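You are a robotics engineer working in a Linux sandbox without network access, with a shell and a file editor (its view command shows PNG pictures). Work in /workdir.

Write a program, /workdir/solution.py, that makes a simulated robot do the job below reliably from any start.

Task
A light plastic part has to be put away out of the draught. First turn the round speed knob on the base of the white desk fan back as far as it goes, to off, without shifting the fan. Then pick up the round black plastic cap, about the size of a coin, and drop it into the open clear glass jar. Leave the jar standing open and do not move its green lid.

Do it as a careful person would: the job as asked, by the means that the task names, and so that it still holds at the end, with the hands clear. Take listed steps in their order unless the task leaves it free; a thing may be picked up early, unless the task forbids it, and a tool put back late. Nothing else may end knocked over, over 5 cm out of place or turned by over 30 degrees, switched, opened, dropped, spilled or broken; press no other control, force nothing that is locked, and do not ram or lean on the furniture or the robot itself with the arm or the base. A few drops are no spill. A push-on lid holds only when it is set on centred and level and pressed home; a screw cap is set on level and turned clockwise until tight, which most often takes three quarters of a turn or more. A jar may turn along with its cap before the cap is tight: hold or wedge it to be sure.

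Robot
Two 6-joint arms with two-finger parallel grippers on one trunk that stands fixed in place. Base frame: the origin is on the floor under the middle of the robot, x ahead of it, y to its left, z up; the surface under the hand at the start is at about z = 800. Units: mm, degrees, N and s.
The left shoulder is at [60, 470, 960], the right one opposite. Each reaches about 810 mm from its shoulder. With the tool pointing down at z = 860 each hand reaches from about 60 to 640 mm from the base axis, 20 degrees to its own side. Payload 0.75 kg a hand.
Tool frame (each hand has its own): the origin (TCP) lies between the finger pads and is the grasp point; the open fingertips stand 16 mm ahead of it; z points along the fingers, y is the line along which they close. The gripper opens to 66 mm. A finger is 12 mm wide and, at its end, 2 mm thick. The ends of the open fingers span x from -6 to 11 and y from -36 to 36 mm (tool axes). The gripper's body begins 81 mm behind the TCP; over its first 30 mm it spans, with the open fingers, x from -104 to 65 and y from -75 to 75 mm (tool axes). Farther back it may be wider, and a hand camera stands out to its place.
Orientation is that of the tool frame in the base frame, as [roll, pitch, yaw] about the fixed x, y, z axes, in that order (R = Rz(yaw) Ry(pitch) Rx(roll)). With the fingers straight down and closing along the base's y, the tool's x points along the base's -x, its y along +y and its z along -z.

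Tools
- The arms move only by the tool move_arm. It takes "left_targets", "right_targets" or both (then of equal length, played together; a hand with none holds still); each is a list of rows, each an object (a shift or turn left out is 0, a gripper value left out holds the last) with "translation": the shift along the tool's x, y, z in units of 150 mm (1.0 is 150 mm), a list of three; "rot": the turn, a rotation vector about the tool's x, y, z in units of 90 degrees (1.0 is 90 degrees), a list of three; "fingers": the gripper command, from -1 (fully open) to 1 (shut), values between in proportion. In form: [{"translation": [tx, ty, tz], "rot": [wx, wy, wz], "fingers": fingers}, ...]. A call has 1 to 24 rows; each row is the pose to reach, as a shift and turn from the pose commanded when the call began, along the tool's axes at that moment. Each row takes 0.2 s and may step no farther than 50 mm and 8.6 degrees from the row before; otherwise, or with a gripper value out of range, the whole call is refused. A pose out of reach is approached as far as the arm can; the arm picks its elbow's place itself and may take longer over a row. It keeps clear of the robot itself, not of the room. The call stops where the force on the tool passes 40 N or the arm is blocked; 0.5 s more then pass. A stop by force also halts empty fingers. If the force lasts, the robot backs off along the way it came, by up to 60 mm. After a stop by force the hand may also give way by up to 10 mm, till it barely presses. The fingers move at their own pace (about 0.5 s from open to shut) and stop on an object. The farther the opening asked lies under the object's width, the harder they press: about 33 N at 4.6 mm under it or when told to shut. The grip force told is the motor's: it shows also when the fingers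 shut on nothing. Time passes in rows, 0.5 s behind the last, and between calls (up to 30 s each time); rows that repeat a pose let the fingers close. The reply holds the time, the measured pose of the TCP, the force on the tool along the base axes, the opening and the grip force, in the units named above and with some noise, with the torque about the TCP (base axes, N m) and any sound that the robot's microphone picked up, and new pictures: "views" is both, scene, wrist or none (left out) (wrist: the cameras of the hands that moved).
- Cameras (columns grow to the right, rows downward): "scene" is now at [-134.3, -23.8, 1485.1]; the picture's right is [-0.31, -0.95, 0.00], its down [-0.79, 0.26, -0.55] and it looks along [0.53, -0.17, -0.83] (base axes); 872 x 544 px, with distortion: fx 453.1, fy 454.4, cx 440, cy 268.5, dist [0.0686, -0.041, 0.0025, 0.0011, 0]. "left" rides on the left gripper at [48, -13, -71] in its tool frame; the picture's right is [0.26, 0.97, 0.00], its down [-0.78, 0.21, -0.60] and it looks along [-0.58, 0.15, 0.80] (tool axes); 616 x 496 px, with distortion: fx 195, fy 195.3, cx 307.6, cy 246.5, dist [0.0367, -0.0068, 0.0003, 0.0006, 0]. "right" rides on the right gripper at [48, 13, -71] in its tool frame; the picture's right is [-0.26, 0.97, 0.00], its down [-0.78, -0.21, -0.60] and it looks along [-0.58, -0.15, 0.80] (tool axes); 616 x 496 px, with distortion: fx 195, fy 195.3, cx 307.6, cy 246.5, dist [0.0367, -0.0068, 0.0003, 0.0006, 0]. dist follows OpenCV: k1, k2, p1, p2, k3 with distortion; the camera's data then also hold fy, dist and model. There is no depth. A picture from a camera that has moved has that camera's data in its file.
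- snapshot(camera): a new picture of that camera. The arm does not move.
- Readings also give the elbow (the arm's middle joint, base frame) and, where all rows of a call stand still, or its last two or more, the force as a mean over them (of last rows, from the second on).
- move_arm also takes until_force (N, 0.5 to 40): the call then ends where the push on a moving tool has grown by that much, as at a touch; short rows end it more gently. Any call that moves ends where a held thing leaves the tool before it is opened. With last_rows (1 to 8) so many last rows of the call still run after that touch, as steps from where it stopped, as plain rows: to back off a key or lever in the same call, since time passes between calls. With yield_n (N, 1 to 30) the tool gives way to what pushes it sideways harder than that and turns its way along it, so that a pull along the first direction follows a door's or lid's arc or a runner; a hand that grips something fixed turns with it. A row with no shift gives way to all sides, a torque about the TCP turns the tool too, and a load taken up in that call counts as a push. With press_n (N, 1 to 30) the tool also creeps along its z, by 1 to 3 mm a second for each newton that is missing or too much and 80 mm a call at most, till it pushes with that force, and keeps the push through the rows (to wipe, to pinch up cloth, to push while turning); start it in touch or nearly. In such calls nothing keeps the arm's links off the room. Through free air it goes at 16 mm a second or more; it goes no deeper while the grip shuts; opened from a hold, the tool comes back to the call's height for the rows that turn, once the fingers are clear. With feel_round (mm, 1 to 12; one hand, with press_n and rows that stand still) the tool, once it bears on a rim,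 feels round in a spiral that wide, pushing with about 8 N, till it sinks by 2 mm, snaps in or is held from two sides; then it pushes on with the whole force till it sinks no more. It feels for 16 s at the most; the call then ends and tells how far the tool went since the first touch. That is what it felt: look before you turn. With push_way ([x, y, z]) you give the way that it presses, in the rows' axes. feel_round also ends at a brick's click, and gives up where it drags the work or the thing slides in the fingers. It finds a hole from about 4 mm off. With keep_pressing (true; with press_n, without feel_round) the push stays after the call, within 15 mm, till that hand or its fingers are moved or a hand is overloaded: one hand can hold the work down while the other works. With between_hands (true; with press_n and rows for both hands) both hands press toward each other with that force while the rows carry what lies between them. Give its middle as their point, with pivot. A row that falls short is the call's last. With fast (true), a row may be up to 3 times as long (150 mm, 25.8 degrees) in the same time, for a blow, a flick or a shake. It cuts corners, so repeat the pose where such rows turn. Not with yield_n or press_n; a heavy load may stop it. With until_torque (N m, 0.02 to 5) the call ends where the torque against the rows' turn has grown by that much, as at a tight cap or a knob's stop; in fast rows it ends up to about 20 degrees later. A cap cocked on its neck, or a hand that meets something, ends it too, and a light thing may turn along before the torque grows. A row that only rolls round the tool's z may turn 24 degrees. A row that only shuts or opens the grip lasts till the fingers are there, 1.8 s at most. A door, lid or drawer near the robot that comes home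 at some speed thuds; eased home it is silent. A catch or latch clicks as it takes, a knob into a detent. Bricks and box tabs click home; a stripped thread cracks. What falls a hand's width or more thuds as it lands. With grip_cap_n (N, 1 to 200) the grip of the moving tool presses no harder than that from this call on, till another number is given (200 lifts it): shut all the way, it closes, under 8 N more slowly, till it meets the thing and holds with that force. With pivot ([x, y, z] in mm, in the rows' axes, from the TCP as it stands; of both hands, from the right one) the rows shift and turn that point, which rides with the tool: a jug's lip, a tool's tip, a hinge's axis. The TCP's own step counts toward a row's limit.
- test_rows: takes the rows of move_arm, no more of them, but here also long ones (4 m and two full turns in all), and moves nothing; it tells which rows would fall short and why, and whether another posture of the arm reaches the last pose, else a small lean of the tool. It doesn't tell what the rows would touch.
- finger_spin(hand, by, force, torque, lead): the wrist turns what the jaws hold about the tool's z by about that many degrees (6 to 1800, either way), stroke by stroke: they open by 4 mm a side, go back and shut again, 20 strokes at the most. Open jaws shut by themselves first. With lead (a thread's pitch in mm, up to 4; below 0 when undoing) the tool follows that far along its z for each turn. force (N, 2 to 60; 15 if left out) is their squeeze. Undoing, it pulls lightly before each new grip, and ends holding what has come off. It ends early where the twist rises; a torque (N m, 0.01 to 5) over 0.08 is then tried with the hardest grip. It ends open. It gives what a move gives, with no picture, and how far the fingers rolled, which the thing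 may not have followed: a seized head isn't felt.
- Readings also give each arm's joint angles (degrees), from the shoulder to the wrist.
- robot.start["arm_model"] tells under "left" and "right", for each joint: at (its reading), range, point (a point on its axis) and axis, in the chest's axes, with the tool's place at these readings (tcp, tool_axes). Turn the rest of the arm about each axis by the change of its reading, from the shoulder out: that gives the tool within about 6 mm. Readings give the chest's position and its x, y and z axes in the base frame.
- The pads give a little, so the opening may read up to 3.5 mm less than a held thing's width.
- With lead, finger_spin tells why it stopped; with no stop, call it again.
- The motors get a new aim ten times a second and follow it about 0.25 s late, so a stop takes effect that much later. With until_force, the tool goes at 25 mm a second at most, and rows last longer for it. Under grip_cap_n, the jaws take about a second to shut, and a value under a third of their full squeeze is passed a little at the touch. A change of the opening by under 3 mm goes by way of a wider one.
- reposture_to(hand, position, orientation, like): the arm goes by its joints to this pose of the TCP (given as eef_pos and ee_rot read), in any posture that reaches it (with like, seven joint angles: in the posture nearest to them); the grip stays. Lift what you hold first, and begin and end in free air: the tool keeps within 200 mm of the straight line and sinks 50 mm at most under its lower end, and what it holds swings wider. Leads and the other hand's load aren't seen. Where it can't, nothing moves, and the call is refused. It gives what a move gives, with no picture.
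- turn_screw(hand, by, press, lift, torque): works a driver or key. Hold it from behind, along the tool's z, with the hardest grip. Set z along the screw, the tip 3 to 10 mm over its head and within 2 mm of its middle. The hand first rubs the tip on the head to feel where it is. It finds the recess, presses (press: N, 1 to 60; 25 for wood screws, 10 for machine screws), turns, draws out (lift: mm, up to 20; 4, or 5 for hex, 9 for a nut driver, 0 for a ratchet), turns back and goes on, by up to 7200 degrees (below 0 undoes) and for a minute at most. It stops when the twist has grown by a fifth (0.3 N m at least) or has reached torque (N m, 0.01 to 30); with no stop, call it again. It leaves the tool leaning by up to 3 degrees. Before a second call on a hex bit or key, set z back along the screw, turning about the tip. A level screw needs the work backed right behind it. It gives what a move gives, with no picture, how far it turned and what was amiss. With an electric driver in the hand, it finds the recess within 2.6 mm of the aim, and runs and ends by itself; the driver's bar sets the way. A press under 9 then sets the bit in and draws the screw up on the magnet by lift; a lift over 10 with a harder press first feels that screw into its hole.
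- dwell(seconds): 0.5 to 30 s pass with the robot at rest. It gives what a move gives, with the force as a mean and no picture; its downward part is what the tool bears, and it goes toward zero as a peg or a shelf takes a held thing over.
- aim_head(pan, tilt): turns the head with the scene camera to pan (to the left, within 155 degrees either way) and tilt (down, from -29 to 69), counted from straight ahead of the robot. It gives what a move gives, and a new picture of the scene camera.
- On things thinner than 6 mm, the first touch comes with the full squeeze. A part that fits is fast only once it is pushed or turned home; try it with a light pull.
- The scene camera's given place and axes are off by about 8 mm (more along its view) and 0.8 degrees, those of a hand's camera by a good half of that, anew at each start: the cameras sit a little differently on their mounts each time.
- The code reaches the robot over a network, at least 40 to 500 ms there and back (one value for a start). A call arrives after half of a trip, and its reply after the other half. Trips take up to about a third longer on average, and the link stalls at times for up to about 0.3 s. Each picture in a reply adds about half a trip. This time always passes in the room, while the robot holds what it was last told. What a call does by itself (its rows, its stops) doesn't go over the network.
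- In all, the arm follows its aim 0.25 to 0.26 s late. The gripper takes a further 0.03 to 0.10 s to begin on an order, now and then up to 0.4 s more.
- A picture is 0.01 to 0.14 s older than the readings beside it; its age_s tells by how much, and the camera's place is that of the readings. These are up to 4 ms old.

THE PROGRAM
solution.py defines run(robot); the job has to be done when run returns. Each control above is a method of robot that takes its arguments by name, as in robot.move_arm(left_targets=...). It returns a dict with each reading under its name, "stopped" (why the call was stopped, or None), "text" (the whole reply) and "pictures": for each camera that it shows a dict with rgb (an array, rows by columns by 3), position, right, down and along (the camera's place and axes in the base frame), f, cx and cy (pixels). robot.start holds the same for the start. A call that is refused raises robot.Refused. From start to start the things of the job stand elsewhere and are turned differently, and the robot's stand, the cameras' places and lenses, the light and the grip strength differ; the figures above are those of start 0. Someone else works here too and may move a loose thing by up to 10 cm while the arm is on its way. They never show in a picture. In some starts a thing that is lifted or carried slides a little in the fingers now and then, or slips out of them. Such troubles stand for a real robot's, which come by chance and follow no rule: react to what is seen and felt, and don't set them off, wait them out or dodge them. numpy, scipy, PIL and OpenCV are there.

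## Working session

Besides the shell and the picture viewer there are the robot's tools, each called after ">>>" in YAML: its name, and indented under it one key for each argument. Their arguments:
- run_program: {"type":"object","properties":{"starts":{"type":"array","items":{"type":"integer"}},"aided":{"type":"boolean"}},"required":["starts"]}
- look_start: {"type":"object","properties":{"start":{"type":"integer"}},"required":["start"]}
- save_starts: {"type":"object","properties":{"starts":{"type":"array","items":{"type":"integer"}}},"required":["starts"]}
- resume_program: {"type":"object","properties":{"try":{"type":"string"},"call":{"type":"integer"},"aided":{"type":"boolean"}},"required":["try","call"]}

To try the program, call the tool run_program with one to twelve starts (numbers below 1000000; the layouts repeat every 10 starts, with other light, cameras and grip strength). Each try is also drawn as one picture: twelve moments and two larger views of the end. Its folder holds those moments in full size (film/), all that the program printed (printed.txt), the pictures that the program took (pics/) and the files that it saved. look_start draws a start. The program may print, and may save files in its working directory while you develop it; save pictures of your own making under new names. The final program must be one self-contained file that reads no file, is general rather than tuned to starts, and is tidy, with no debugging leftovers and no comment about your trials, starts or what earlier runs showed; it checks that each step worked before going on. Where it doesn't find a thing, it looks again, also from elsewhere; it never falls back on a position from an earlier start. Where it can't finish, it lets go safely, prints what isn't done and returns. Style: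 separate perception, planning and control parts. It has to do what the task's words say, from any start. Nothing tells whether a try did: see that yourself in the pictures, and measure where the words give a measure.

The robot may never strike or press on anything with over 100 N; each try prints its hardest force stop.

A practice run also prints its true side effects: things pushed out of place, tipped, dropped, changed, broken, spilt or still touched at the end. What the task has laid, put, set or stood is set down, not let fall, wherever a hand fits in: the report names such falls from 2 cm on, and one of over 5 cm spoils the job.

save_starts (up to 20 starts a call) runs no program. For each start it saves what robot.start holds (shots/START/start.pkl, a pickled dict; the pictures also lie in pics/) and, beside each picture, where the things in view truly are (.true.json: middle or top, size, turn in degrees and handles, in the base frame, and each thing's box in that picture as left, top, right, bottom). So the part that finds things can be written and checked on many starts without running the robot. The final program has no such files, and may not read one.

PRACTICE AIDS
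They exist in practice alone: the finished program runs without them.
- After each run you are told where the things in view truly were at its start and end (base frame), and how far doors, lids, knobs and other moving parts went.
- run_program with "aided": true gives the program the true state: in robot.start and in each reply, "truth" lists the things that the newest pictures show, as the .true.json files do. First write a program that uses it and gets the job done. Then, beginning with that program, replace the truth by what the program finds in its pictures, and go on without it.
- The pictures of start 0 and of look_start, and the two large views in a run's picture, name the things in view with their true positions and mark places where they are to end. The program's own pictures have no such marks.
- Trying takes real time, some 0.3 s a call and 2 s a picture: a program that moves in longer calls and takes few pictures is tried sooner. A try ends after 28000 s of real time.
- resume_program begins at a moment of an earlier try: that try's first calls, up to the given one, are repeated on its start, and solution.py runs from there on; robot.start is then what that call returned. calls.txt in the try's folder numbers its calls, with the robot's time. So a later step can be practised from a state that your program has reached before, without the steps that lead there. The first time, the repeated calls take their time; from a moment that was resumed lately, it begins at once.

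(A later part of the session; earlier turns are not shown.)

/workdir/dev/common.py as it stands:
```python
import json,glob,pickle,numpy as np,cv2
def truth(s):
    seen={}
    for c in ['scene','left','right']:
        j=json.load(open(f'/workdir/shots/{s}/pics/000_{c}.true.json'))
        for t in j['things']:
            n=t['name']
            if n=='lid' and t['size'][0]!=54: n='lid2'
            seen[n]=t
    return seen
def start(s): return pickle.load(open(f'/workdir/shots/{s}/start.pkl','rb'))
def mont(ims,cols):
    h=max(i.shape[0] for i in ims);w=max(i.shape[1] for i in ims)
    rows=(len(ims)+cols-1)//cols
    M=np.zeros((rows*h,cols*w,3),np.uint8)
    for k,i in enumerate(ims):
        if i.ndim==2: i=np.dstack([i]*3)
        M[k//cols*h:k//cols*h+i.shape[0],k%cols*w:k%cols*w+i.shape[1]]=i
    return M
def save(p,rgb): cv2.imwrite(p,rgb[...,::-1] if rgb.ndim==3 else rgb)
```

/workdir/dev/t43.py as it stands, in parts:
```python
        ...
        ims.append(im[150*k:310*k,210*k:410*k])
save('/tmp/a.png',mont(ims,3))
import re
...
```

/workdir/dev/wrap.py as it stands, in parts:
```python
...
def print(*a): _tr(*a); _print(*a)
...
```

>>> run_program:
  starts: [72,73,74,76,78,79,80,85,91,97,105,107]

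```text
start 72: the program ran to its end; ended at 170 s after 99 calls; force stops 0; side effects: none; picture: runs/026_start72/film.png
truly, at the start (base frame, mm): desk fan speed dial middle [480.0, -260.0, 847.0], turned to 80.0 degrees (shut 0.0, open 120.0); hinge cap middle [409.0, -166.0, 805.0], turned 172.0 degrees; nut jar middle [346.0, -53.0, 844.0], turned -65.0 degrees; spray bottle trigger middle [350.0, 339.0, 1025.0], turned to -0.0 degrees (shut 0.0, open 20.0); desk fan vanes middle [480.0, -288.0, 1065.0], turned to 17520.2 degrees (shut 0.0, open 180.0); desk fan middle [480.0, -330.0, 999.0], turned 180.0 degrees; spray bottle middle [350.0, 302.0, 935.0], turned -90.0 degrees; cleaning rag middle [373.0, 548.0, 801.0], its own corners [[266.0, 645.0, 801.0], [274.0, 447.0, 801.0], [473.0, 455.0, 801.0], [465.0, 652.0, 801.0]], 100% lying open; radio board middle [535.0, 485.0, 809.0], turned -114.0 degrees; terminal block middle [525.0, 360.0, 813.0], turned -97.0 degrees; lamp driver board middle [525.0, 590.0, 809.0], turned -71.0 degrees; stripped cable end middle [632.0, 393.0, 820.0], turned -70.0 degrees; lid middle [610.0, 250.0, 847.0], turned -120.0 degrees; cleaning brush middle [515.0, 220.0, 817.0], turned -78.0 degrees; cable lug block middle [640.0, 370.0, 812.0], turned -70.0 degrees; flux jar middle [610.0, 250.0, 825.0], turned -120.0 degrees
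truly, at the end (base frame, mm): desk fan speed dial middle [479.0, -260.0, 847.0], turned to -0.0 degrees (shut 0.0, open 120.0); hinge cap middle [345.0, -52.0, 809.0], turned 176.0 degrees; nut jar middle [346.0, -53.0, 844.0], turned -65.0 degrees; spray bottle trigger middle [350.0, 339.0, 1025.0], turned to -0.0 degrees (shut 0.0, open 20.0); lid middle [380.0, 130.0, 807.0], turned -90.0 degrees; spray bottle middle [350.0, 302.0, 935.0], turned -90.0 degrees; desk fan vanes middle [479.0, -288.0, 1065.0], turned to 200160.4 degrees (shut 0.0, open 180.0); cleaning rag middle [373.0, 548.0, 801.0], its own corners [[266.0, 645.0, 801.0], [274.0, 447.0, 801.0], [473.0, 455.0, 801.0], [465.0, 652.0, 801.0]], 100% lying open; slotted terminal screw middle [527.0, 376.0, 828.0], turned to 0.0 degrees (shut 0.0, open 340.0); kitchen scale middle [558.0, 30.0, 809.0], turned 0.0 degrees; cross-head terminal screw middle [523.0, 344.0, 828.0], turned to 0.0 degrees (shut 0.0, open 340.0); radio board middle [535.0, 485.0, 809.0], turned -114.0 degrees; terminal block middle [525.0, 360.0, 813.0], turned -97.0 degrees; lamp driver board middle [525.0, 590.0, 809.0], turned -71.0 degrees; desk fan middle [480.0, -330.0, 999.0], turned -180.0 degrees; kitchen scale tare button middle [613.0, -56.0, 819.0], slid to -0.0 (shut 0.0, open 2.0)
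truly, parts that move: desk fan speed dial turns from 0 (shut) to 120 (open) degrees: 80 at the start, -0 to 81.6 on the way, -0 at the end; spray bottle trigger turns from 0 (shut) to 20 (open) degrees: -0 at the start, -0 to -0 on the way, -0 at the end; desk fan vanes turns from 0 (shut) to 180 (open) degrees: 17520.2 at the start, 17520.2 to 200160 on the way, 200160 at the end; kitchen scale tare button slides from 0 (shut) to 2 (open) mm: -0 at the start, -0 to -0 on the way, -0 at the end; middle right small parts cabinet drawer slides from 0 (shut) to 117 (open) mm: 0 at the start, 0 to 0 on the way, 0 at the end; bottom right small parts cabinet drawer slides from 0 (shut) to 117 (open) mm: 0 at the start, 0 to 0 on the way, 0 at the end; top right small parts cabinet drawer slides from 0 (shut) to 117 (open) mm: 0 at the start, 0 to 0 on the way, 0 at the end; slotted terminal screw turns from 0 (shut) to 340 (open) degrees: 0 at the start, 0 to 0 on the way, 0 at the end
The knob is at its stop, 1 mm from where it was first seen.
The cap lies in the jar.

start 73: the program ran to its end; ended at 267 s after 142 calls; force stops 0; side effects: none; picture: runs/026_start73/film.png
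truly, at the start (base frame, mm): desk fan speed dial middle [480.0, -210.0, 847.0], turned to 80.0 degrees (shut 0.0, open 120.0); hinge cap middle [416.0, -7.0, 805.0], turned -62.0 degrees; nut jar middle [302.0, -29.0, 844.0], turned -161.0 degrees; desk fan vanes middle [480.0, -238.0, 1065.0], turned to 19214.8 degrees (shut 0.0, open 180.0); desk fan middle [480.0, -280.0, 999.0], turned 180.0 degrees; lid middle [380.0, 180.0, 807.0], turned -90.0 degrees; spray bottle trigger middle [350.0, 389.0, 1025.0], turned to -0.0 degrees (shut 0.0, open 20.0); spray bottle middle [350.0, 352.0, 935.0], turned -90.0 degrees; kitchen scale middle [558.0, 80.0, 809.0], turned 0.0 degrees; kitchen scale tare button middle [613.0, -6.0, 819.0], slid to -0.0 (shut 0.0, open 2.0); cleaning brush middle [515.0, 270.0, 817.0], turned -78.0 degrees
truly, at the end (base frame, mm): desk fan speed dial middle [480.0, -210.0, 847.0], turned to -0.0 degrees (shut 0.0, open 120.0); hinge cap middle [290.0, -35.0, 813.0], turned -161.0 degrees; nut jar middle [302.0, -29.0, 844.0], turned -161.0 degrees; spray bottle trigger middle [350.0, 389.0, 1025.0], turned to -0.0 degrees (shut 0.0, open 20.0); desk fan vanes middle [480.0, -238.0, 1065.0], turned to 306884.6 degrees (shut 0.0, open 180.0); desk fan middle [480.0, -280.0, 999.0], turned -180.0 degrees; lid middle [380.0, 180.0, 807.0], turned -90.0 degrees; kitchen scale middle [558.0, 80.0, 809.0], turned 0.0 degrees; spray bottle middle [350.0, 352.0, 935.0], turned -90.0 degrees; kitchen scale tare button middle [613.0, -6.0, 819.0], slid to -0.0 (shut 0.0, open 2.0); test probe middle [677.0, 3.0, 806.0], turned -95.0 degrees; cleaning brush middle [515.0, 270.0, 817.0], turned -78.0 degrees; cleaning rag middle [373.0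, 598.0, 801.0], its own corners [[266.0, 695.0, 801.0], [274.0, 497.0, 801.0], [473.0, 505.0, 801.0], [465.0, 702.0, 801.0]], 100% lying open; test probe middle [716.0, 43.0, 806.0], turned -86.0 degrees
truly, parts that move: desk fan speed dial turns from 0 (shut) to 120 (open) degrees: 80 at the start, -0 to 80.4 on the way, -0 at the end; desk fan vanes turns from 0 (shut) to 180 (open) degrees: 19214.8 at the start, 19214.8 to 306885 on the way, 306885 at the end; spray bottle trigger turns from 0 (shut) to 20 (open) degrees: -0 at the start, -0 to -0 on the way, -0 at the end; kitchen scale tare button slides from 0 (shut) to 2 (open) mm: -0 at the start, -0 to -0 on the way, -0 at the end; slotted terminal screw turns from 0 (shut) to 340 (open) degrees: 0 at the start, 0 to 0 on the way, 0 at the end; top right small parts cabinet drawer slides from 0 (shut) to 117 (open) mm: 0 at the start, 0 to 0 on the way, 0 at the end; middle right small parts cabinet drawer slides from 0 (shut) to 117 (open) mm: 0 at the start, 0 to 0 on the way, 0 at the end; bottom right small parts cabinet drawer slides from 0 (shut) to 117 (open) mm: 0 at the start, 0 to 0 on the way, 0 at the end
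The knob is at its stop, 0 mm from where it was first seen.
Trying again, because a move ended early (stopped in row 1 (right hand): the held thing left the tool; the commanded pose is now the measured one).
The cap lies in the jar.

start 74: the program ran to its end; ended at 194 s after 107 calls; force stops 0; side effects: none; picture: runs/026_start74/film.png
truly, at the start (base frame, mm): desk fan speed dial middle [480.0, -260.0, 847.0], turned to 80.0 degrees (shut 0.0, open 120.0); hinge cap middle [340.0, -132.0, 805.0], turned -63.0 degrees; nut jar middle [386.0, -43.0, 844.0], turned 146.0 degrees; desk fan vanes middle [480.0, -288.0, 1065.0], turned to 18405.5 degrees (shut 0.0, open 180.0); lid middle [380.0, 130.0, 807.0], turned -90.0 degrees; spray bottle trigger middle [350.0, 339.0, 1025.0], turned to -0.0 degrees (shut 0.0, open 20.0); spray bottle middle [350.0, 302.0, 935.0], turned -90.0 degrees; desk fan middle [480.0, -330.0, 999.0], turned 180.0 degrees; kitchen scale middle [558.0, 30.0, 809.0], turned 0.0 degrees; cleaning brush middle [515.0, 220.0, 817.0], turned -78.0 degrees; kitchen scale tare button middle [613.0, -56.0, 819.0], slid to -0.0 (shut 0.0, open 2.0); lid middle [610.0, 250.0, 847.0], turned -120.0 degrees
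truly, at the end (base frame, mm): desk fan speed dial middle [480.0, -260.0, 847.0], turned to -0.0 degrees (shut 0.0, open 120.0); hinge cap middle [394.0, -57.0, 809.0], turned 93.0 degrees; nut jar middle [386.0, -43.0, 844.0], turned 146.0 degrees; desk fan vanes middle [480.0, -288.0, 1065.0], turned to 219823.5 degrees (shut 0.0, open 180.0); spray bottle trigger middle [350.0, 339.0, 1025.0], turned to -0.0 degrees (shut 0.0, open 20.0); desk fan middle [480.0, -330.0, 999.0], turned -180.0 degrees; kitchen scale middle [558.0, 30.0, 809.0], turned 0.0 degrees; kitchen scale tare button middle [613.0, -56.0, 819.0], slid to -0.0 (shut 0.0, open 2.0); lid middle [380.0, 130.0, 807.0], turned -90.0 degrees; test probe middle [677.0, -47.0, 806.0], turned -95.0 degrees; spray bottle middle [350.0, 302.0, 935.0], turned -90.0 degrees; test probe middle [716.0, -7.0, 806.0], turned -86.0 degrees; cleaning brush middle [515.0, 220.0, 817.0], turned -78.0 degrees; cleaning rag middle [373.0, 548.0, 801.0], its own corners [[266.0, 645.0, 801.0], [274.0, 447.0, 801.0], [473.0, 455.0, 801.0], [465.0, 652.0, 801.0]], 100% lying open; top right small parts cabinet drawer middle [818.0, -155.0, 960.0], slid to 0.0 (shut 0.0, open 117.0); lid middle [610.0, 250.0, 847.0], turned -120.0 degrees
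truly, parts that move: desk fan speed dial turns from 0 (shut) to 120 (open) degrees: 80 at the start, -0 to 80.2 on the way, -0 at the end; desk fan vanes turns from 0 (shut) to 180 (open) degrees: 18405.5 at the start, 18405.5 to 219824 on the way, 219824 at the end; spray bottle trigger turns from 0 (shut) to 20 (open) degrees: -0 at the start, -0 to -0 on the way, -0 at the end; kitchen scale tare button slides from 0 (shut) to 2 (open) mm: -0 at the start, -0 to -0 on the way, -0 at the end; middle right small parts cabinet drawer slides from 0 (shut) to 117 (open) mm: 0 at the start, 0 to 0 on the way, 0 at the end; top right small parts cabinet drawer slides from 0 (shut) to 117 (open) mm: 0 at the start, 0 to 0 on the way, 0 at the end; bottom right small parts cabinet drawer slides from 0 (shut) to 117 (open) mm: 0 at the start, 0 to 0 on the way, 0 at the end
The knob is at its stop, 0 mm from where it was first seen.
The cap lies in the jar.

start 76: the program ran to its end; ended at 216 s after 115 calls; force stops 0; side effects: none; picture: runs/026_start76/film.png
truly, at the start (base frame, mm): desk fan speed dial middle [480.0, -210.0, 847.0], turned to 80.0 degrees (shut 0.0, open 120.0); hinge cap middle [382.0, -45.0, 805.0], turned 116.0 degrees; nut jar middle [313.0, -39.0, 844.0], turned -121.0 degrees; desk fan vanes middle [480.0, -238.0, 1065.0], turned to 18531.9 degrees (shut 0.0, open 180.0); desk fan middle [480.0, -280.0, 999.0], turned 180.0 degrees; lid middle [380.0, 180.0, 807.0], turned -90.0 degrees; spray bottle middle [350.0, 352.0, 935.0], turned -90.0 degrees; kitchen scale middle [558.0, 80.0, 809.0], turned 0.0 degrees; kitchen scale tare button middle [613.0, -6.0, 819.0], slid to -0.0 (shut 0.0, open 2.0);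 cleaning brush middle [515.0, 270.0, 817.0], turned -78.0 degrees; spares drawer middle [423.0, 180.0, 680.0], slid to 0.0 (shut 0.0, open 300.0)
truly, at the end (base frame, mm): desk fan speed dial middle [480.0, -210.0, 847.0], turned to -0.0 degrees (shut 0.0, open 120.0); hinge cap middle [330.0, -35.0, 809.0], turned -79.0 degrees; nut jar middle [313.0, -39.0, 844.0], turned -121.0 degrees; spray bottle trigger middle [350.0, 389.0, 1025.0], turned to -0.0 degrees (shut 0.0, open 20.0); desk fan vanes middle [480.0, -238.0, 1065.0], turned to 268272.7 degrees (shut 0.0, open 180.0); lid middle [380.0, 180.0, 807.0], turned -90.0 degrees; desk fan middle [480.0, -280.0, 999.0], turned -180.0 degrees; spray bottle middle [350.0, 352.0, 935.0], turned -90.0 degrees; kitchen scale middle [558.0, 80.0, 809.0], turned 0.0 degrees; kitchen scale tare button middle [613.0, -6.0, 819.0], slid to -0.0 (shut 0.0, open 2.0); cleaning rag middle [373.0, 598.0, 801.0], its own corners [[266.0, 695.0, 801.0], [274.0, 497.0, 801.0], [473.0, 505.0, 801.0], [465.0, 702.0, 801.0]], 100% lying open; cleaning brush middle [515.0, 270.0, 817.0], turned -78.0 degrees; test probe middle [677.0, 3.0, 806.0], turned -95.0 degrees; slotted terminal screw middle [527.0, 426.0, 828.0], turned to 0.0 degrees (shut 0.0, open 340.0)
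truly, parts that move: desk fan speed dial turns from 0 (shut) to 120 (open) degrees: 80 at the start, -0 to 80.5 on the way, -0 at the end; desk fan vanes turns from 0 (shut) to 180 (open) degrees: 18531.9 at the start, 18531.9 to 268273 on the way, 268273 at the end; kitchen scale tare button slides from 0 (shut) to 2 (open) mm: -0 at the start, -0 to -0 on the way, -0 at the end; spares drawer slides from 0 (shut) to 300 (open) mm: 0 at the start, 0 to 0 on the way, 0 at the end; spray bottle trigger turns from 0 (shut) to 20 (open) degrees: -0 at the start, -0 to -0 on the way, -0 at the end; middle right small parts cabinet drawer slides from 0 (shut) to 117 (open) mm: 0 at the start, 0 to 0 on the way, 0 at the end; top right small parts cabinet drawer slides from 0 (shut) to 117 (open) mm: 0 at the start, 0 to 0 on the way, 0 at the end; bottom right small parts cabinet drawer slides from 0 (shut) to 117 (open) mm: 0 at the start, 0 to 0 on the way, 0 at the end
The knob is at its stop, 0 mm from where it was first seen.
The cap lies in the jar.

start 78: the program ran to its end; ended at 172 s after 98 calls; force stops 0; side effects: none; picture: runs/026_start78/film.png
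truly, at the start (base frame, mm): desk fan speed dial middle [530.0, -260.0, 847.0], turned to 80.0 degrees (shut 0.0, open 120.0); hinge cap middle [420.0, -185.0, 805.0], turned 138.0 degrees; nut jar middle [391.0, -92.0, 844.0], turned -59.0 degrees; desk fan vanes middle [530.0, -288.0, 1065.0], turned to 18582.5 degrees (shut 0.0, open 180.0); lid middle [430.0, 130.0, 807.0], turned -90.0 degrees; desk fan middle [530.0, -330.0, 999.0], turned 180.0 degrees; spray bottle middle [400.0, 302.0, 935.0], turned -90.0 degrees; kitchen scale middle [608.0, 30.0, 809.0], turned 0.0 degrees; cleaning brush middle [565.0, 220.0, 817.0], turned -78.0 degrees; spares drawer middle [473.0, 130.0, 680.0], slid to 0.0 (shut 0.0, open 300.0)
truly, at the end (base frame, mm): desk fan speed dial middle [530.0, -260.0, 847.0], turned to -0.0 degrees (shut 0.0, open 120.0); hinge cap middle [391.0, -92.0, 809.0], turned 141.0 degrees; nut jar middle [391.0, -92.0, 844.0], turned -59.0 degrees; spray bottle trigger middle [400.0, 339.0, 1025.0], turned to -0.0 degrees (shut 0.0, open 20.0); lid middle [430.0, 130.0, 807.0], turned -90.0 degrees; desk fan vanes middle [530.0, -288.0, 1065.0], turned to 191032.9 degrees (shut 0.0, open 180.0); kitchen scale middle [608.0, 30.0, 809.0], turned 0.0 degrees; spray bottle middle [400.0, 302.0, 935.0], turned -90.0 degrees; desk fan middle [530.0, -330.0, 999.0], turned -180.0 degrees; kitchen scale tare button middle [663.0, -56.0, 819.0], slid to -0.0 (shut 0.0, open 2.0); cleaning brush middle [565.0, 220.0, 817.0], turned -78.0 degrees; spares drawer middle [473.0, 130.0, 680.0], slid to 0.0 (shut 0.0, open 300.0); cleaning rag middle [423.0, 548.0, 801.0], its own corners [[316.0, 645.0, 801.0], [324.0, 447.0, 801.0], [523.0, 455.0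, 801.0], [515.0, 652.0, 801.0]], 100% lying open; test probe middle [727.0, -47.0, 806.0], turned -95.0 degrees
truly, parts that move: desk fan speed dial turns from 0 (shut) to 120 (open) degrees: 80 at the start, -0 to 80.2 on the way, -0 at the end; desk fan vanes turns from 0 (shut) to 180 (open) degrees: 18582.5 at the start, 18582.5 to 191033 on the way, 191033 at the end; spares drawer slides from 0 (shut) to 300 (open) mm: 0 at the start, 0 to 0 on the way, 0 at the end; spray bottle trigger turns from 0 (shut) to 20 (open) degrees: -0 at the start, -0 to -0 on the way, -0 at the end; kitchen scale tare button slides from 0 (shut) to 2 (open) mm: -0 at the start, -0 to -0 on the way, -0 at the end; middle right small parts cabinet drawer slides from 0 (shut) to 117 (open) mm: 0 at the start, 0 to 0 on the way, 0 at the end; top right small parts cabinet drawer slides from 0 (shut) to 117 (open) mm: 0 at the start, 0 to 0 on the way, 0 at the end; bottom right small parts cabinet drawer slides from 0 (shut) to 117 (open) mm: 0 at the start, 0 to 0 on the way, 0 at the end
The knob is at its stop, 0 mm from where it was first seen.
The cap lies in the jar.

start 79: the program ran to its end; ended at 173 s after 98 calls; force stops 0; side effects: none; picture: runs/026_start79/film.png
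truly, at the start (base frame, mm): desk fan speed dial middle [480.0, -260.0, 847.0], turned to 80.0 degrees (shut 0.0, open 120.0); hinge cap middle [321.0, -117.0, 805.0], turned 118.0 degrees; nut jar middle [370.0, -11.0, 844.0], turned -163.0 degrees; desk fan vanes middle [480.0, -288.0, 1065.0], turned to 18860.7 degrees (shut 0.0, open 180.0); desk fan middle [480.0, -330.0, 999.0], turned 180.0 degrees; lid middle [380.0, 130.0, 807.0], turned -90.0 degrees; spray bottle middle [350.0, 302.0, 935.0], turned -90.0 degrees; kitchen scale middle [558.0, 30.0, 809.0], turned 0.0 degrees; cleaning brush middle [515.0, 220.0, 817.0], turned -78.0 degrees; kitchen scale tare button middle [613.0, -56.0, 819.0], slid to -0.0 (shut 0.0, open 2.0)
truly, at the end (base frame, mm): desk fan speed dial middle [480.0, -260.0, 847.0], turned to -0.0 degrees (shut 0.0, open 120.0); hinge cap middle [368.0, -15.0, 809.0], turned 121.0 degrees; nut jar middle [370.0, -11.0, 844.0], turned -163.0 degrees; spray bottle trigger middle [350.0, 339.0, 1025.0], turned to -0.0 degrees (shut 0.0, open 20.0); lid middle [380.0, 130.0, 807.0], turned -90.0 degrees; desk fan vanes middle [480.0, -288.0, 1065.0], turned to 194866.9 degrees (shut 0.0, open 180.0); kitchen scale middle [558.0, 30.0, 809.0], turned 0.0 degrees; kitchen scale tare button middle [613.0, -56.0, 819.0], slid to -0.0 (shut 0.0, open 2.0); desk fan middle [480.0, -330.0, 999.0], turned 180.0 degrees; spray bottle middle [350.0, 302.0, 935.0], turned -90.0 degrees; cleaning brush middle [515.0, 220.0, 817.0], turned -78.0 degrees; test probe middle [677.0, -47.0, 806.0], turned -95.0 degrees; cleaning rag middle [373.0, 548.0, 801.0], its own corners [[266.0, 645.0, 801.0], [274.0, 447.0, 801.0], [473.0, 455.0,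 801.0], [465.0, 652.0, 801.0]], 100% lying open; lid middle [610.0, 250.0, 847.0], turned -120.0 degrees; test probe middle [716.0, -7.0, 806.0], turned -86.0 degrees; flux jar middle [610.0, 250.0, 825.0], turned -120.0 degrees
truly, parts that move: desk fan speed dial turns from 0 (shut) to 120 (open) degrees: 80 at the start, -0 to 82.5 on the way, -0 at the end; desk fan vanes turns from 0 (shut) to 180 (open) degrees: 18860.7 at the start, 18860.7 to 194867 on the way, 194867 at the end; kitchen scale tare button slides from 0 (shut) to 2 (open) mm: -0 at the start, -0 to -0 on the way, -0 at the end; spray bottle trigger turns from 0 (shut) to 20 (open) degrees: -0 at the start, -0 to -0 on the way, -0 at the end; middle right small parts cabinet drawer slides from 0 (shut) to 117 (open) mm: 0 at the start, 0 to 0 on the way, 0 at the end; top right small parts cabinet drawer slides from 0 (shut) to 117 (open) mm: 0 at the start, 0 to 0 on the way, 0 at the end; bottom right small parts cabinet drawer slides from 0 (shut) to 117 (open) mm: 0 at the start, 0 to 0 on the way, 0 at the end; desk lamp switch slides from 0 (shut) to 2 (open) mm: -0 at the start, -0 to -0 on the way, -0 at the end
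The knob is at its stop, 0 mm from where it was first seen.
The cap lies in the jar.

start 80: the simulator could not run this start; take another

start 85: the program ran to its end; ended at 180 s after 105 calls; force stops 0; side effects: none; picture: runs/026_start85/film.png
truly, at the start (base frame, mm): desk fan speed dial middle [530.0, -310.0, 847.0], turned to 80.0 degrees (shut 0.0, open 120.0); hinge cap middle [342.0, -127.0, 805.0], turned -144.0 degrees; nut jar middle [433.0, -111.0, 844.0], turned -70.0 degrees; spray bottle trigger middle [400.0, 289.0, 1025.0], turned to -0.0 degrees (shut 0.0, open 20.0); cleaning rag middle [423.0, 498.0, 801.0], its own corners [[316.0, 595.0, 801.0], [324.0, 397.0, 801.0], [523.0, 405.0, 801.0], [515.0, 602.0, 801.0]], 100% lying open; spray bottle middle [400.0, 252.0, 935.0], turned -90.0 degrees; desk fan vanes middle [530.0, -338.0, 1065.0], turned to 17191.3 degrees (shut 0.0, open 180.0); radio board middle [585.0, 435.0, 809.0], turned -114.0 degrees; lamp driver board middle [575.0, 540.0, 809.0], turned -71.0 degrees; terminal block middle [575.0, 310.0, 813.0], turned -97.0 degrees; sooted glass fuse middle [646.0, 492.0, 803.0], turned -55.0 degrees; stripped cable end middle [682.0, 343.0, 820.0], turned -70.0 degrees; desk fan middle [530.0, -380.0, 999.0], turned 180.0 degrees; cable lug block middle [690.0, 320.0, 812.0], turned -70.0 degrees; cleaning brush middle [565.0, 170.0, 817.0], turned -78.0 degrees; plastic tub middle [692.0, 673.0, 824.0], turned -137.0 degrees
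truly, at the end (base frame, mm): desk fan speed dial middle [530.0, -310.0, 847.0], turned to -0.0 degrees (shut 0.0, open 120.0); hinge cap middle [435.0, -110.0, 809.0], turned -143.0 degrees; nut jar middle [433.0, -111.0, 844.0], turned -70.0 degrees; spray bottle trigger middle [400.0, 289.0, 1025.0], turned to -0.0 degrees (shut 0.0, open 20.0); desk fan vanes middle [530.0, -338.0, 1065.0], turned to 197035.1 degrees (shut 0.0, open 180.0); cleaning rag middle [423.0, 498.0, 801.0], its own corners [[316.0, 595.0, 801.0], [324.0, 397.0, 801.0], [523.0, 405.0, 801.0], [515.0, 602.0, 801.0]], 100% lying open; spray bottle middle [400.0, 252.0, 935.0], turned -90.0 degrees; desk fan middle [530.0, -380.0, 999.0], turned -180.0 degrees; kitchen scale middle [608.0, -20.0, 809.0], turned 0.0 degrees; kitchen scale tare button middle [663.0, -106.0, 819.0], slid to -0.0 (shut 0.0, open 2.0); radio board middle [585.0, 435.0, 809.0], turned -114.0 degrees; lamp driver board middle [575.0, 540.0, 809.0], turned -71.0 degrees; lid middle [430.0, 80.0, 807.0], turned -90.0 degrees; terminal block middle [575.0, 310.0, 813.0], turned -97.0 degrees; test probe middle [727.0, -97.0, 806.0], turned -95.0 degrees; sooted glass fuse middle [646.0, 492.0, 803.0], turned -55.0 degrees
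truly, parts that move: desk fan speed dial turns from 0 (shut) to 120 (open) degrees: 80 at the start, -0 to 80 on the way, -0 at the end; spray bottle trigger turns from 0 (shut) to 20 (open) degrees: -0 at the start, -0 to -0 on the way, -0 at the end; desk fan vanes turns from 0 (shut) to 180 (open) degrees: 17191.3 at the start, 17191.3 to 197035 on the way, 197035 at the end; kitchen scale tare button slides from 0 (shut) to 2 (open) mm: -0 at the start, -0 to -0 on the way, -0 at the end; spares drawer slides from 0 (shut) to 300 (open) mm: 0 at the start, 0 to 0 on the way, 0 at the end; middle right small parts cabinet drawer slides from 0 (shut) to 117 (open) mm: 0 at the start, 0 to 0 on the way, 0 at the end
The knob is at its stop, 0 mm from where it was first seen.
The cap lies in the jar.

start 91: the simulator could not run this start; take another

start 97: the simulator could not run this start; take another

start 105: the program ran to its end; ended at 205 s after 105 calls; force stops 0; side effects: none; picture: runs/026_start105/film.png
truly, at the start (base frame, mm): desk fan speed dial middle [530.0, -310.0, 847.0], turned to 80.0 degrees (shut 0.0, open 120.0); hinge cap middle [342.0, -127.0, 805.0], turned -144.0 degrees; nut jar middle [433.0, -111.0, 844.0], turned -70.0 degrees; desk fan vanes middle [530.0, -338.0, 1065.0], turned to 18228.4 degrees (shut 0.0, open 180.0); desk fan middle [530.0, -380.0, 999.0], turned 180.0 degrees; spray bottle trigger middle [400.0, 289.0, 1025.0], turned to -0.0 degrees (shut 0.0, open 20.0); lid middle [430.0, 80.0, 807.0], turned -90.0 degrees; spray bottle middle [400.0, 252.0, 935.0], turned -90.0 degrees; cleaning brush middle [565.0, 170.0, 817.0], turned -78.0 degrees; kitchen scale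 middle [608.0, -20.0, 809.0], turned 0.0 degrees; spares drawer middle [473.0, 80.0, 680.0], slid to 0.0 (shut 0.0, open 300.0)
truly, at the end (base frame, mm): desk fan speed dial middle [530.0, -310.0, 847.0], turned to -0.0 degrees (shut 0.0, open 120.0); hinge cap middle [438.0, -113.0, 809.0], turned -94.0 degrees; nut jar middle [433.0, -111.0, 844.0], turned -70.0 degrees; desk fan vanes middle [530.0, -338.0, 1065.0], turned to 224362.8 degrees (shut 0.0, open 180.0); desk fan middle [530.0, -380.0, 999.0], turned -180.0 degrees; kitchen scale middle [608.0, -20.0, 809.0], turned 0.0 degrees; kitchen scale tare button middle [663.0, -106.0, 819.0], slid to -0.0 (shut 0.0, open 2.0); spray bottle trigger middle [400.0, 289.0, 1025.0], turned to -0.0 degrees (shut 0.0, open 20.0); lid middle [430.0, 80.0, 807.0], turned -90.0 degrees; test probe middle [727.0, -97.0, 806.0], turned -95.0 degrees; test probe middle [766.0, -57.0, 806.0], turned -86.0 degrees; cleaning brush middle [565.0, 170.0, 817.0], turned -78.0 degrees; spray bottle middle [400.0, 252.0, 935.0], turned -90.0 degrees; spares drawer middle [473.0, 80.0, 680.0], slid to 0.0 (shut 0.0, open 300.0); cleaning rag middle [423.0, 498.0, 801.0], its own corners [[316.0, 595.0, 801.0], [324.0, 397.0, 801.0], [523.0, 405.0, 801.0], [515.0, 602.0, 801.0]], 100% lying open; top right small parts cabinet drawer middle [868.0, -205.0, 960.0], slid to 0.0 (shut 0.0, open 117.0)
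truly, parts that move: desk fan speed dial turns from 0 (shut) to 120 (open) degrees: 80 at the start, -0 to 80.2 on the way, -0 at the end; desk fan vanes turns from 0 (shut) to 180 (open) degrees: 18228.4 at the start, 18228.4 to 224363 on the way, 224363 at the end; spray bottle trigger turns from 0 (shut) to 20 (open) degrees: -0 at the start, -0 to -0 on the way, -0 at the end; spares drawer slides from 0 (shut) to 300 (open) mm: 0 at the start, 0 to 0 on the way, 0 at the end; kitchen scale tare button slides from 0 (shut) to 2 (open) mm: -0 at the start, -0 to -0 on the way, -0 at the end; middle right small parts cabinet drawer slides from 0 (shut) to 117 (open) mm: 0 at the start, 0 to 0 on the way, 0 at the end; top right small parts cabinet drawer slides from 0 (shut) to 117 (open) mm: 0 at the start, 0 to 0 on the way, 0 at the end; bottom right small parts cabinet drawer slides from 0 (shut) to 117 (open) mm: 0 at the start, 0 to 0 on the way, 0 at the end
The knob is at its stop, 0 mm from where it was first seen.
The cap lies in the jar.

start 107: the program ran to its end; ended at 467 s after 197 calls; force stops 0; side effects: none; picture: runs/026_start107/film.png
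truly, at the start (base frame, mm): desk fan speed dial middle [530.0, -210.0, 847.0], turned to 80.0 degrees (shut 0.0, open 120.0); hinge cap middle [479.0, -10.0, 805.0], turned -72.0 degrees; nut jar middle [397.0, 79.0, 844.0], turned 9.0 degrees; desk fan vanes middle [530.0, -238.0, 1065.0], turned to 18456.0 degrees (shut 0.0, open 180.0); lid middle [430.0, 180.0, 807.0], turned -90.0 degrees; spray bottle trigger middle [400.0, 389.0, 1025.0], turned to -0.0 degrees (shut 0.0, open 20.0); spray bottle middle [400.0, 353.0, 935.0], turned -90.0 degrees; desk fan middle [530.0, -280.0, 999.0], turned 180.0 degrees; kitchen scale middle [608.0, 80.0, 809.0], turned 0.0 degrees; cleaning brush middle [565.0, 270.0, 817.0], turned -78.0 degrees; spares drawer middle [473.0, 180.0, 680.0], slid to 0.0 (shut 0.0, open 300.0)
truly, at the end (base frame, mm): desk fan speed dial middle [529.0, -210.0, 847.0], turned to -0.0 degrees (shut 0.0, open 120.0); hinge cap middle [516.0, 116.0, 805.0], turned -51.0 degrees; nut jar middle [397.0, 79.0, 844.0], turned 9.0 degrees; spray bottle trigger middle [400.0, 389.0, 1025.0], turned to -0.0 degrees (shut 0.0, open 20.0); lid middle [430.0, 180.0, 807.0], turned -90.0 degrees; spray bottle middle [400.0, 353.0, 935.0], turned -90.0 degrees; desk fan vanes middle [529.0, -238.0, 1065.0], turned to 217403.6 degrees (shut 0.0, open 180.0); kitchen scale middle [608.0, 80.0, 809.0], turned 0.0 degrees; desk fan middle [530.0, -280.0, 999.0], turned -180.0 degrees; spares drawer middle [473.0, 180.0, 680.0], slid to 0.0 (shut 0.0, open 300.0); cleaning rag middle [423.0, 598.0, 801.0], its own corners [[316.0, 695.0, 801.0], [324.0, 497.0, 801.0], [523.0, 505.0, 801.0], [515.0, 702.0, 801.0]], 100% lying open; cleaning brush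 middle [565.0, 270.0, 817.0], turned -78.0 degrees; kitchen scale tare button middle [663.0, -6.0, 819.0], slid to -0.0 (shut 0.0, open 2.0)
truly, parts that move: desk fan speed dial turns from 0 (shut) to 120 (open) degrees: 80 at the start, -0 to 80.3 on the way, -0 at the end; desk fan vanes turns from 0 (shut) to 180 (open) degrees: 18456 at the start, 18456 to 217404 on the way, 217404 at the end; spray bottle trigger turns from 0 (shut) to 20 (open) degrees: -0 at the start, -0 to -0 on the way, -0 at the end; spares drawer slides from 0 (shut) to 300 (open) mm: 0 at the start, 0 to 0 on the way, 0 at the end; kitchen scale tare button slides from 0 (shut) to 2 (open) mm: -0 at the start, -0 to -0 on the way, -0 at the end; middle right small parts cabinet drawer slides from 0 (shut) to 117 (open) mm: 0 at the start, 0 to 0 on the way, 0 at the end; top right small parts cabinet drawer slides from 0 (shut) to 117 (open) mm: 0 at the start, 0 to 0 on the way, 0 at the end; bottom right small parts cabinet drawer slides from 0 (shut) to 117 (open) mm: 0 at the start, 0 to 0 on the way, 0 at the end
The knob is at its stop, 1 mm from where it was first seen.
Trying again, because a move ended early (stopped in row 6 (right hand): the held thing left the tool; the commanded pose is now the measured one).
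Trying again, because the cap is not to be seen within reach.
Trying again, because the cap is not to be seen within reach.
Trying again, because the cap is not to be seen within reach.
Not done: the cap is not seen in the jar, because the cap is not to be seen within reach.
```

View /workdir/runs/026_start107/film.png

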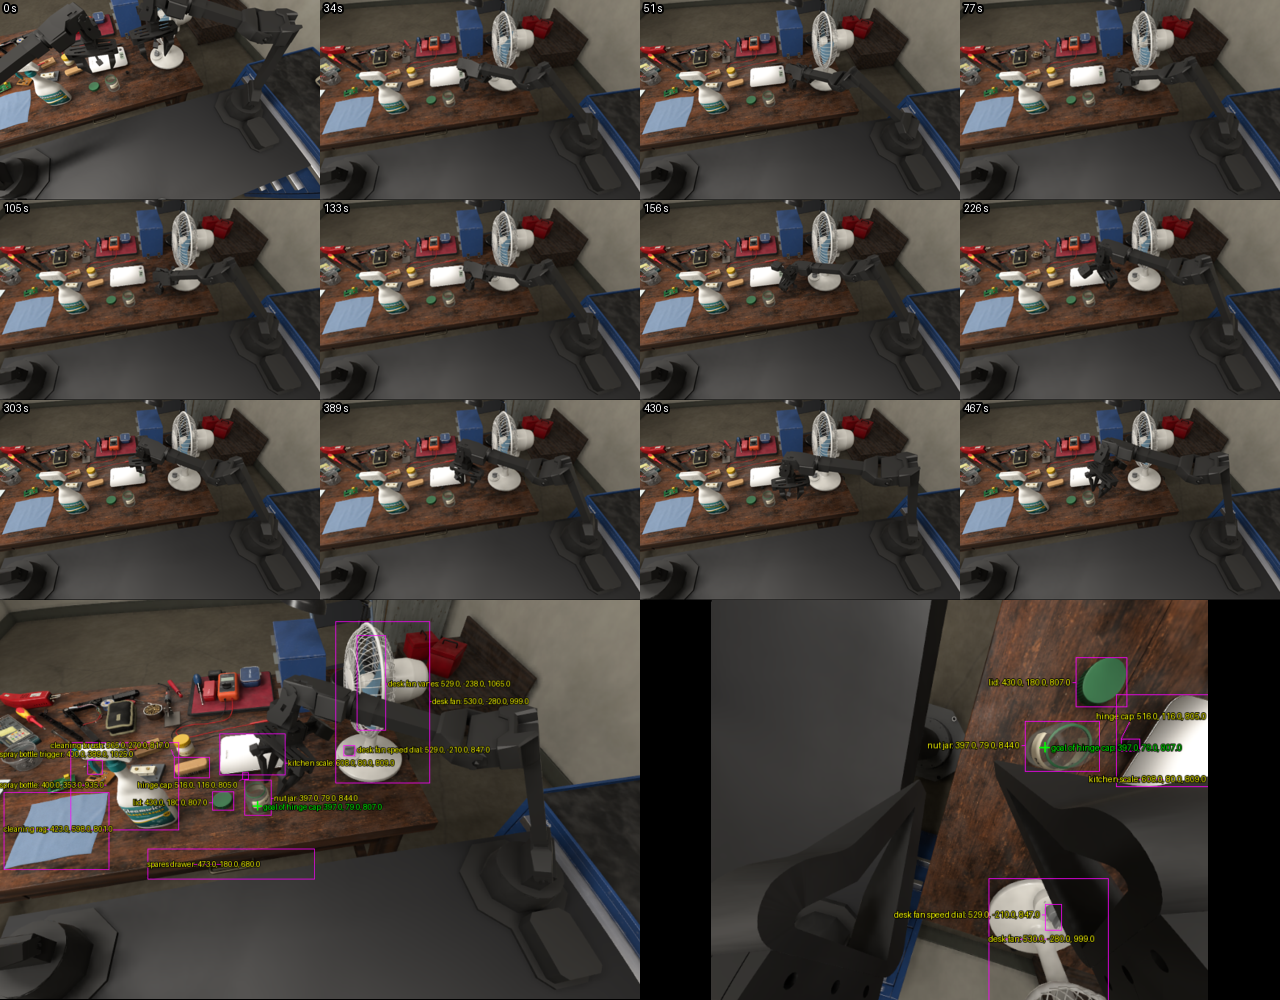

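```bash
cd /workdir/dev; cp ../solution.py good_026.py; python - <<'E'
import glob,cv2,numpy as np,json
from common import *
F=sorted(glob.glob('/workdir/runs/026_start107/pics/*_right.png'))
print(len(F))
ims=[]
for f in F[18:38]:
    i=cv2.resize(cv2.imread(f),None,fx=.55,fy=.55,interpolation=cv2.INTER_AREA)[...,::-1].copy()
    cv2.putText(i,f.split('/')[-1][:3],(4,16),0,.6,(255,255,0),2);ims.append(i)
save('/tmp/a.png',mont(ims,5))
T=truth(7)
for n in ('kitchen scale','nut jar','hinge cap','lid','spray bottle','cleaning brush'): print(n,T.get(n))
E
```

```text
67
kitchen scale {'name': 'kitchen scale', 'centre': [608.0, 80.0, 809.0], 'size': [170.0, 220.0, 18.0], 'yaw': 0.0, 'tilt': 0, 'foot_top_z': [800.0, 818.0], 'box': [396, 252, 420, 290]}
nut jar {'name': 'nut jar', 'centre': [397.0, 79.0, 844.0], 'size': [64.0, 64.0, 88.0], 'yaw': 9.0, 'tilt': 0, 'foot_top_z': [800.0, 888.0], 'box': [448, 139, 534, 193]}
hinge cap {'name': 'hinge cap', 'centre': [479.0, -10.0, 805.0], 'size': [18.0, 18.0, 10.0], 'yaw': -72.0, 'tilt': 0, 'foot_top_z': [800.0, 810.0]}
lid {'name': 'lid', 'centre': [430.0, 180.0, 807.0], 'size': [54.0, 54.0, 15.0], 'yaw': -90.0, 'tilt': 0, 'foot_top_z': [800.0, 815.0], 'box': [509, 149, 558, 185]}
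spray bottle {'name': 'spray bottle', 'centre': [400.0, 353.0, 935.0], 'size': [111.0, 58.0, 270.0], 'yaw': -90.0, 'tilt': 0, 'foot_top_z': [800.0, 1070.0]}
cleaning brush {'name': 'cleaning brush', 'centre': [565.0, 270.0, 817.0], 'size': [95.0, 36.0, 34.0], 'yaw': -78.0, 'tilt': 0, 'foot_top_z': [800.0, 834.0]}
```

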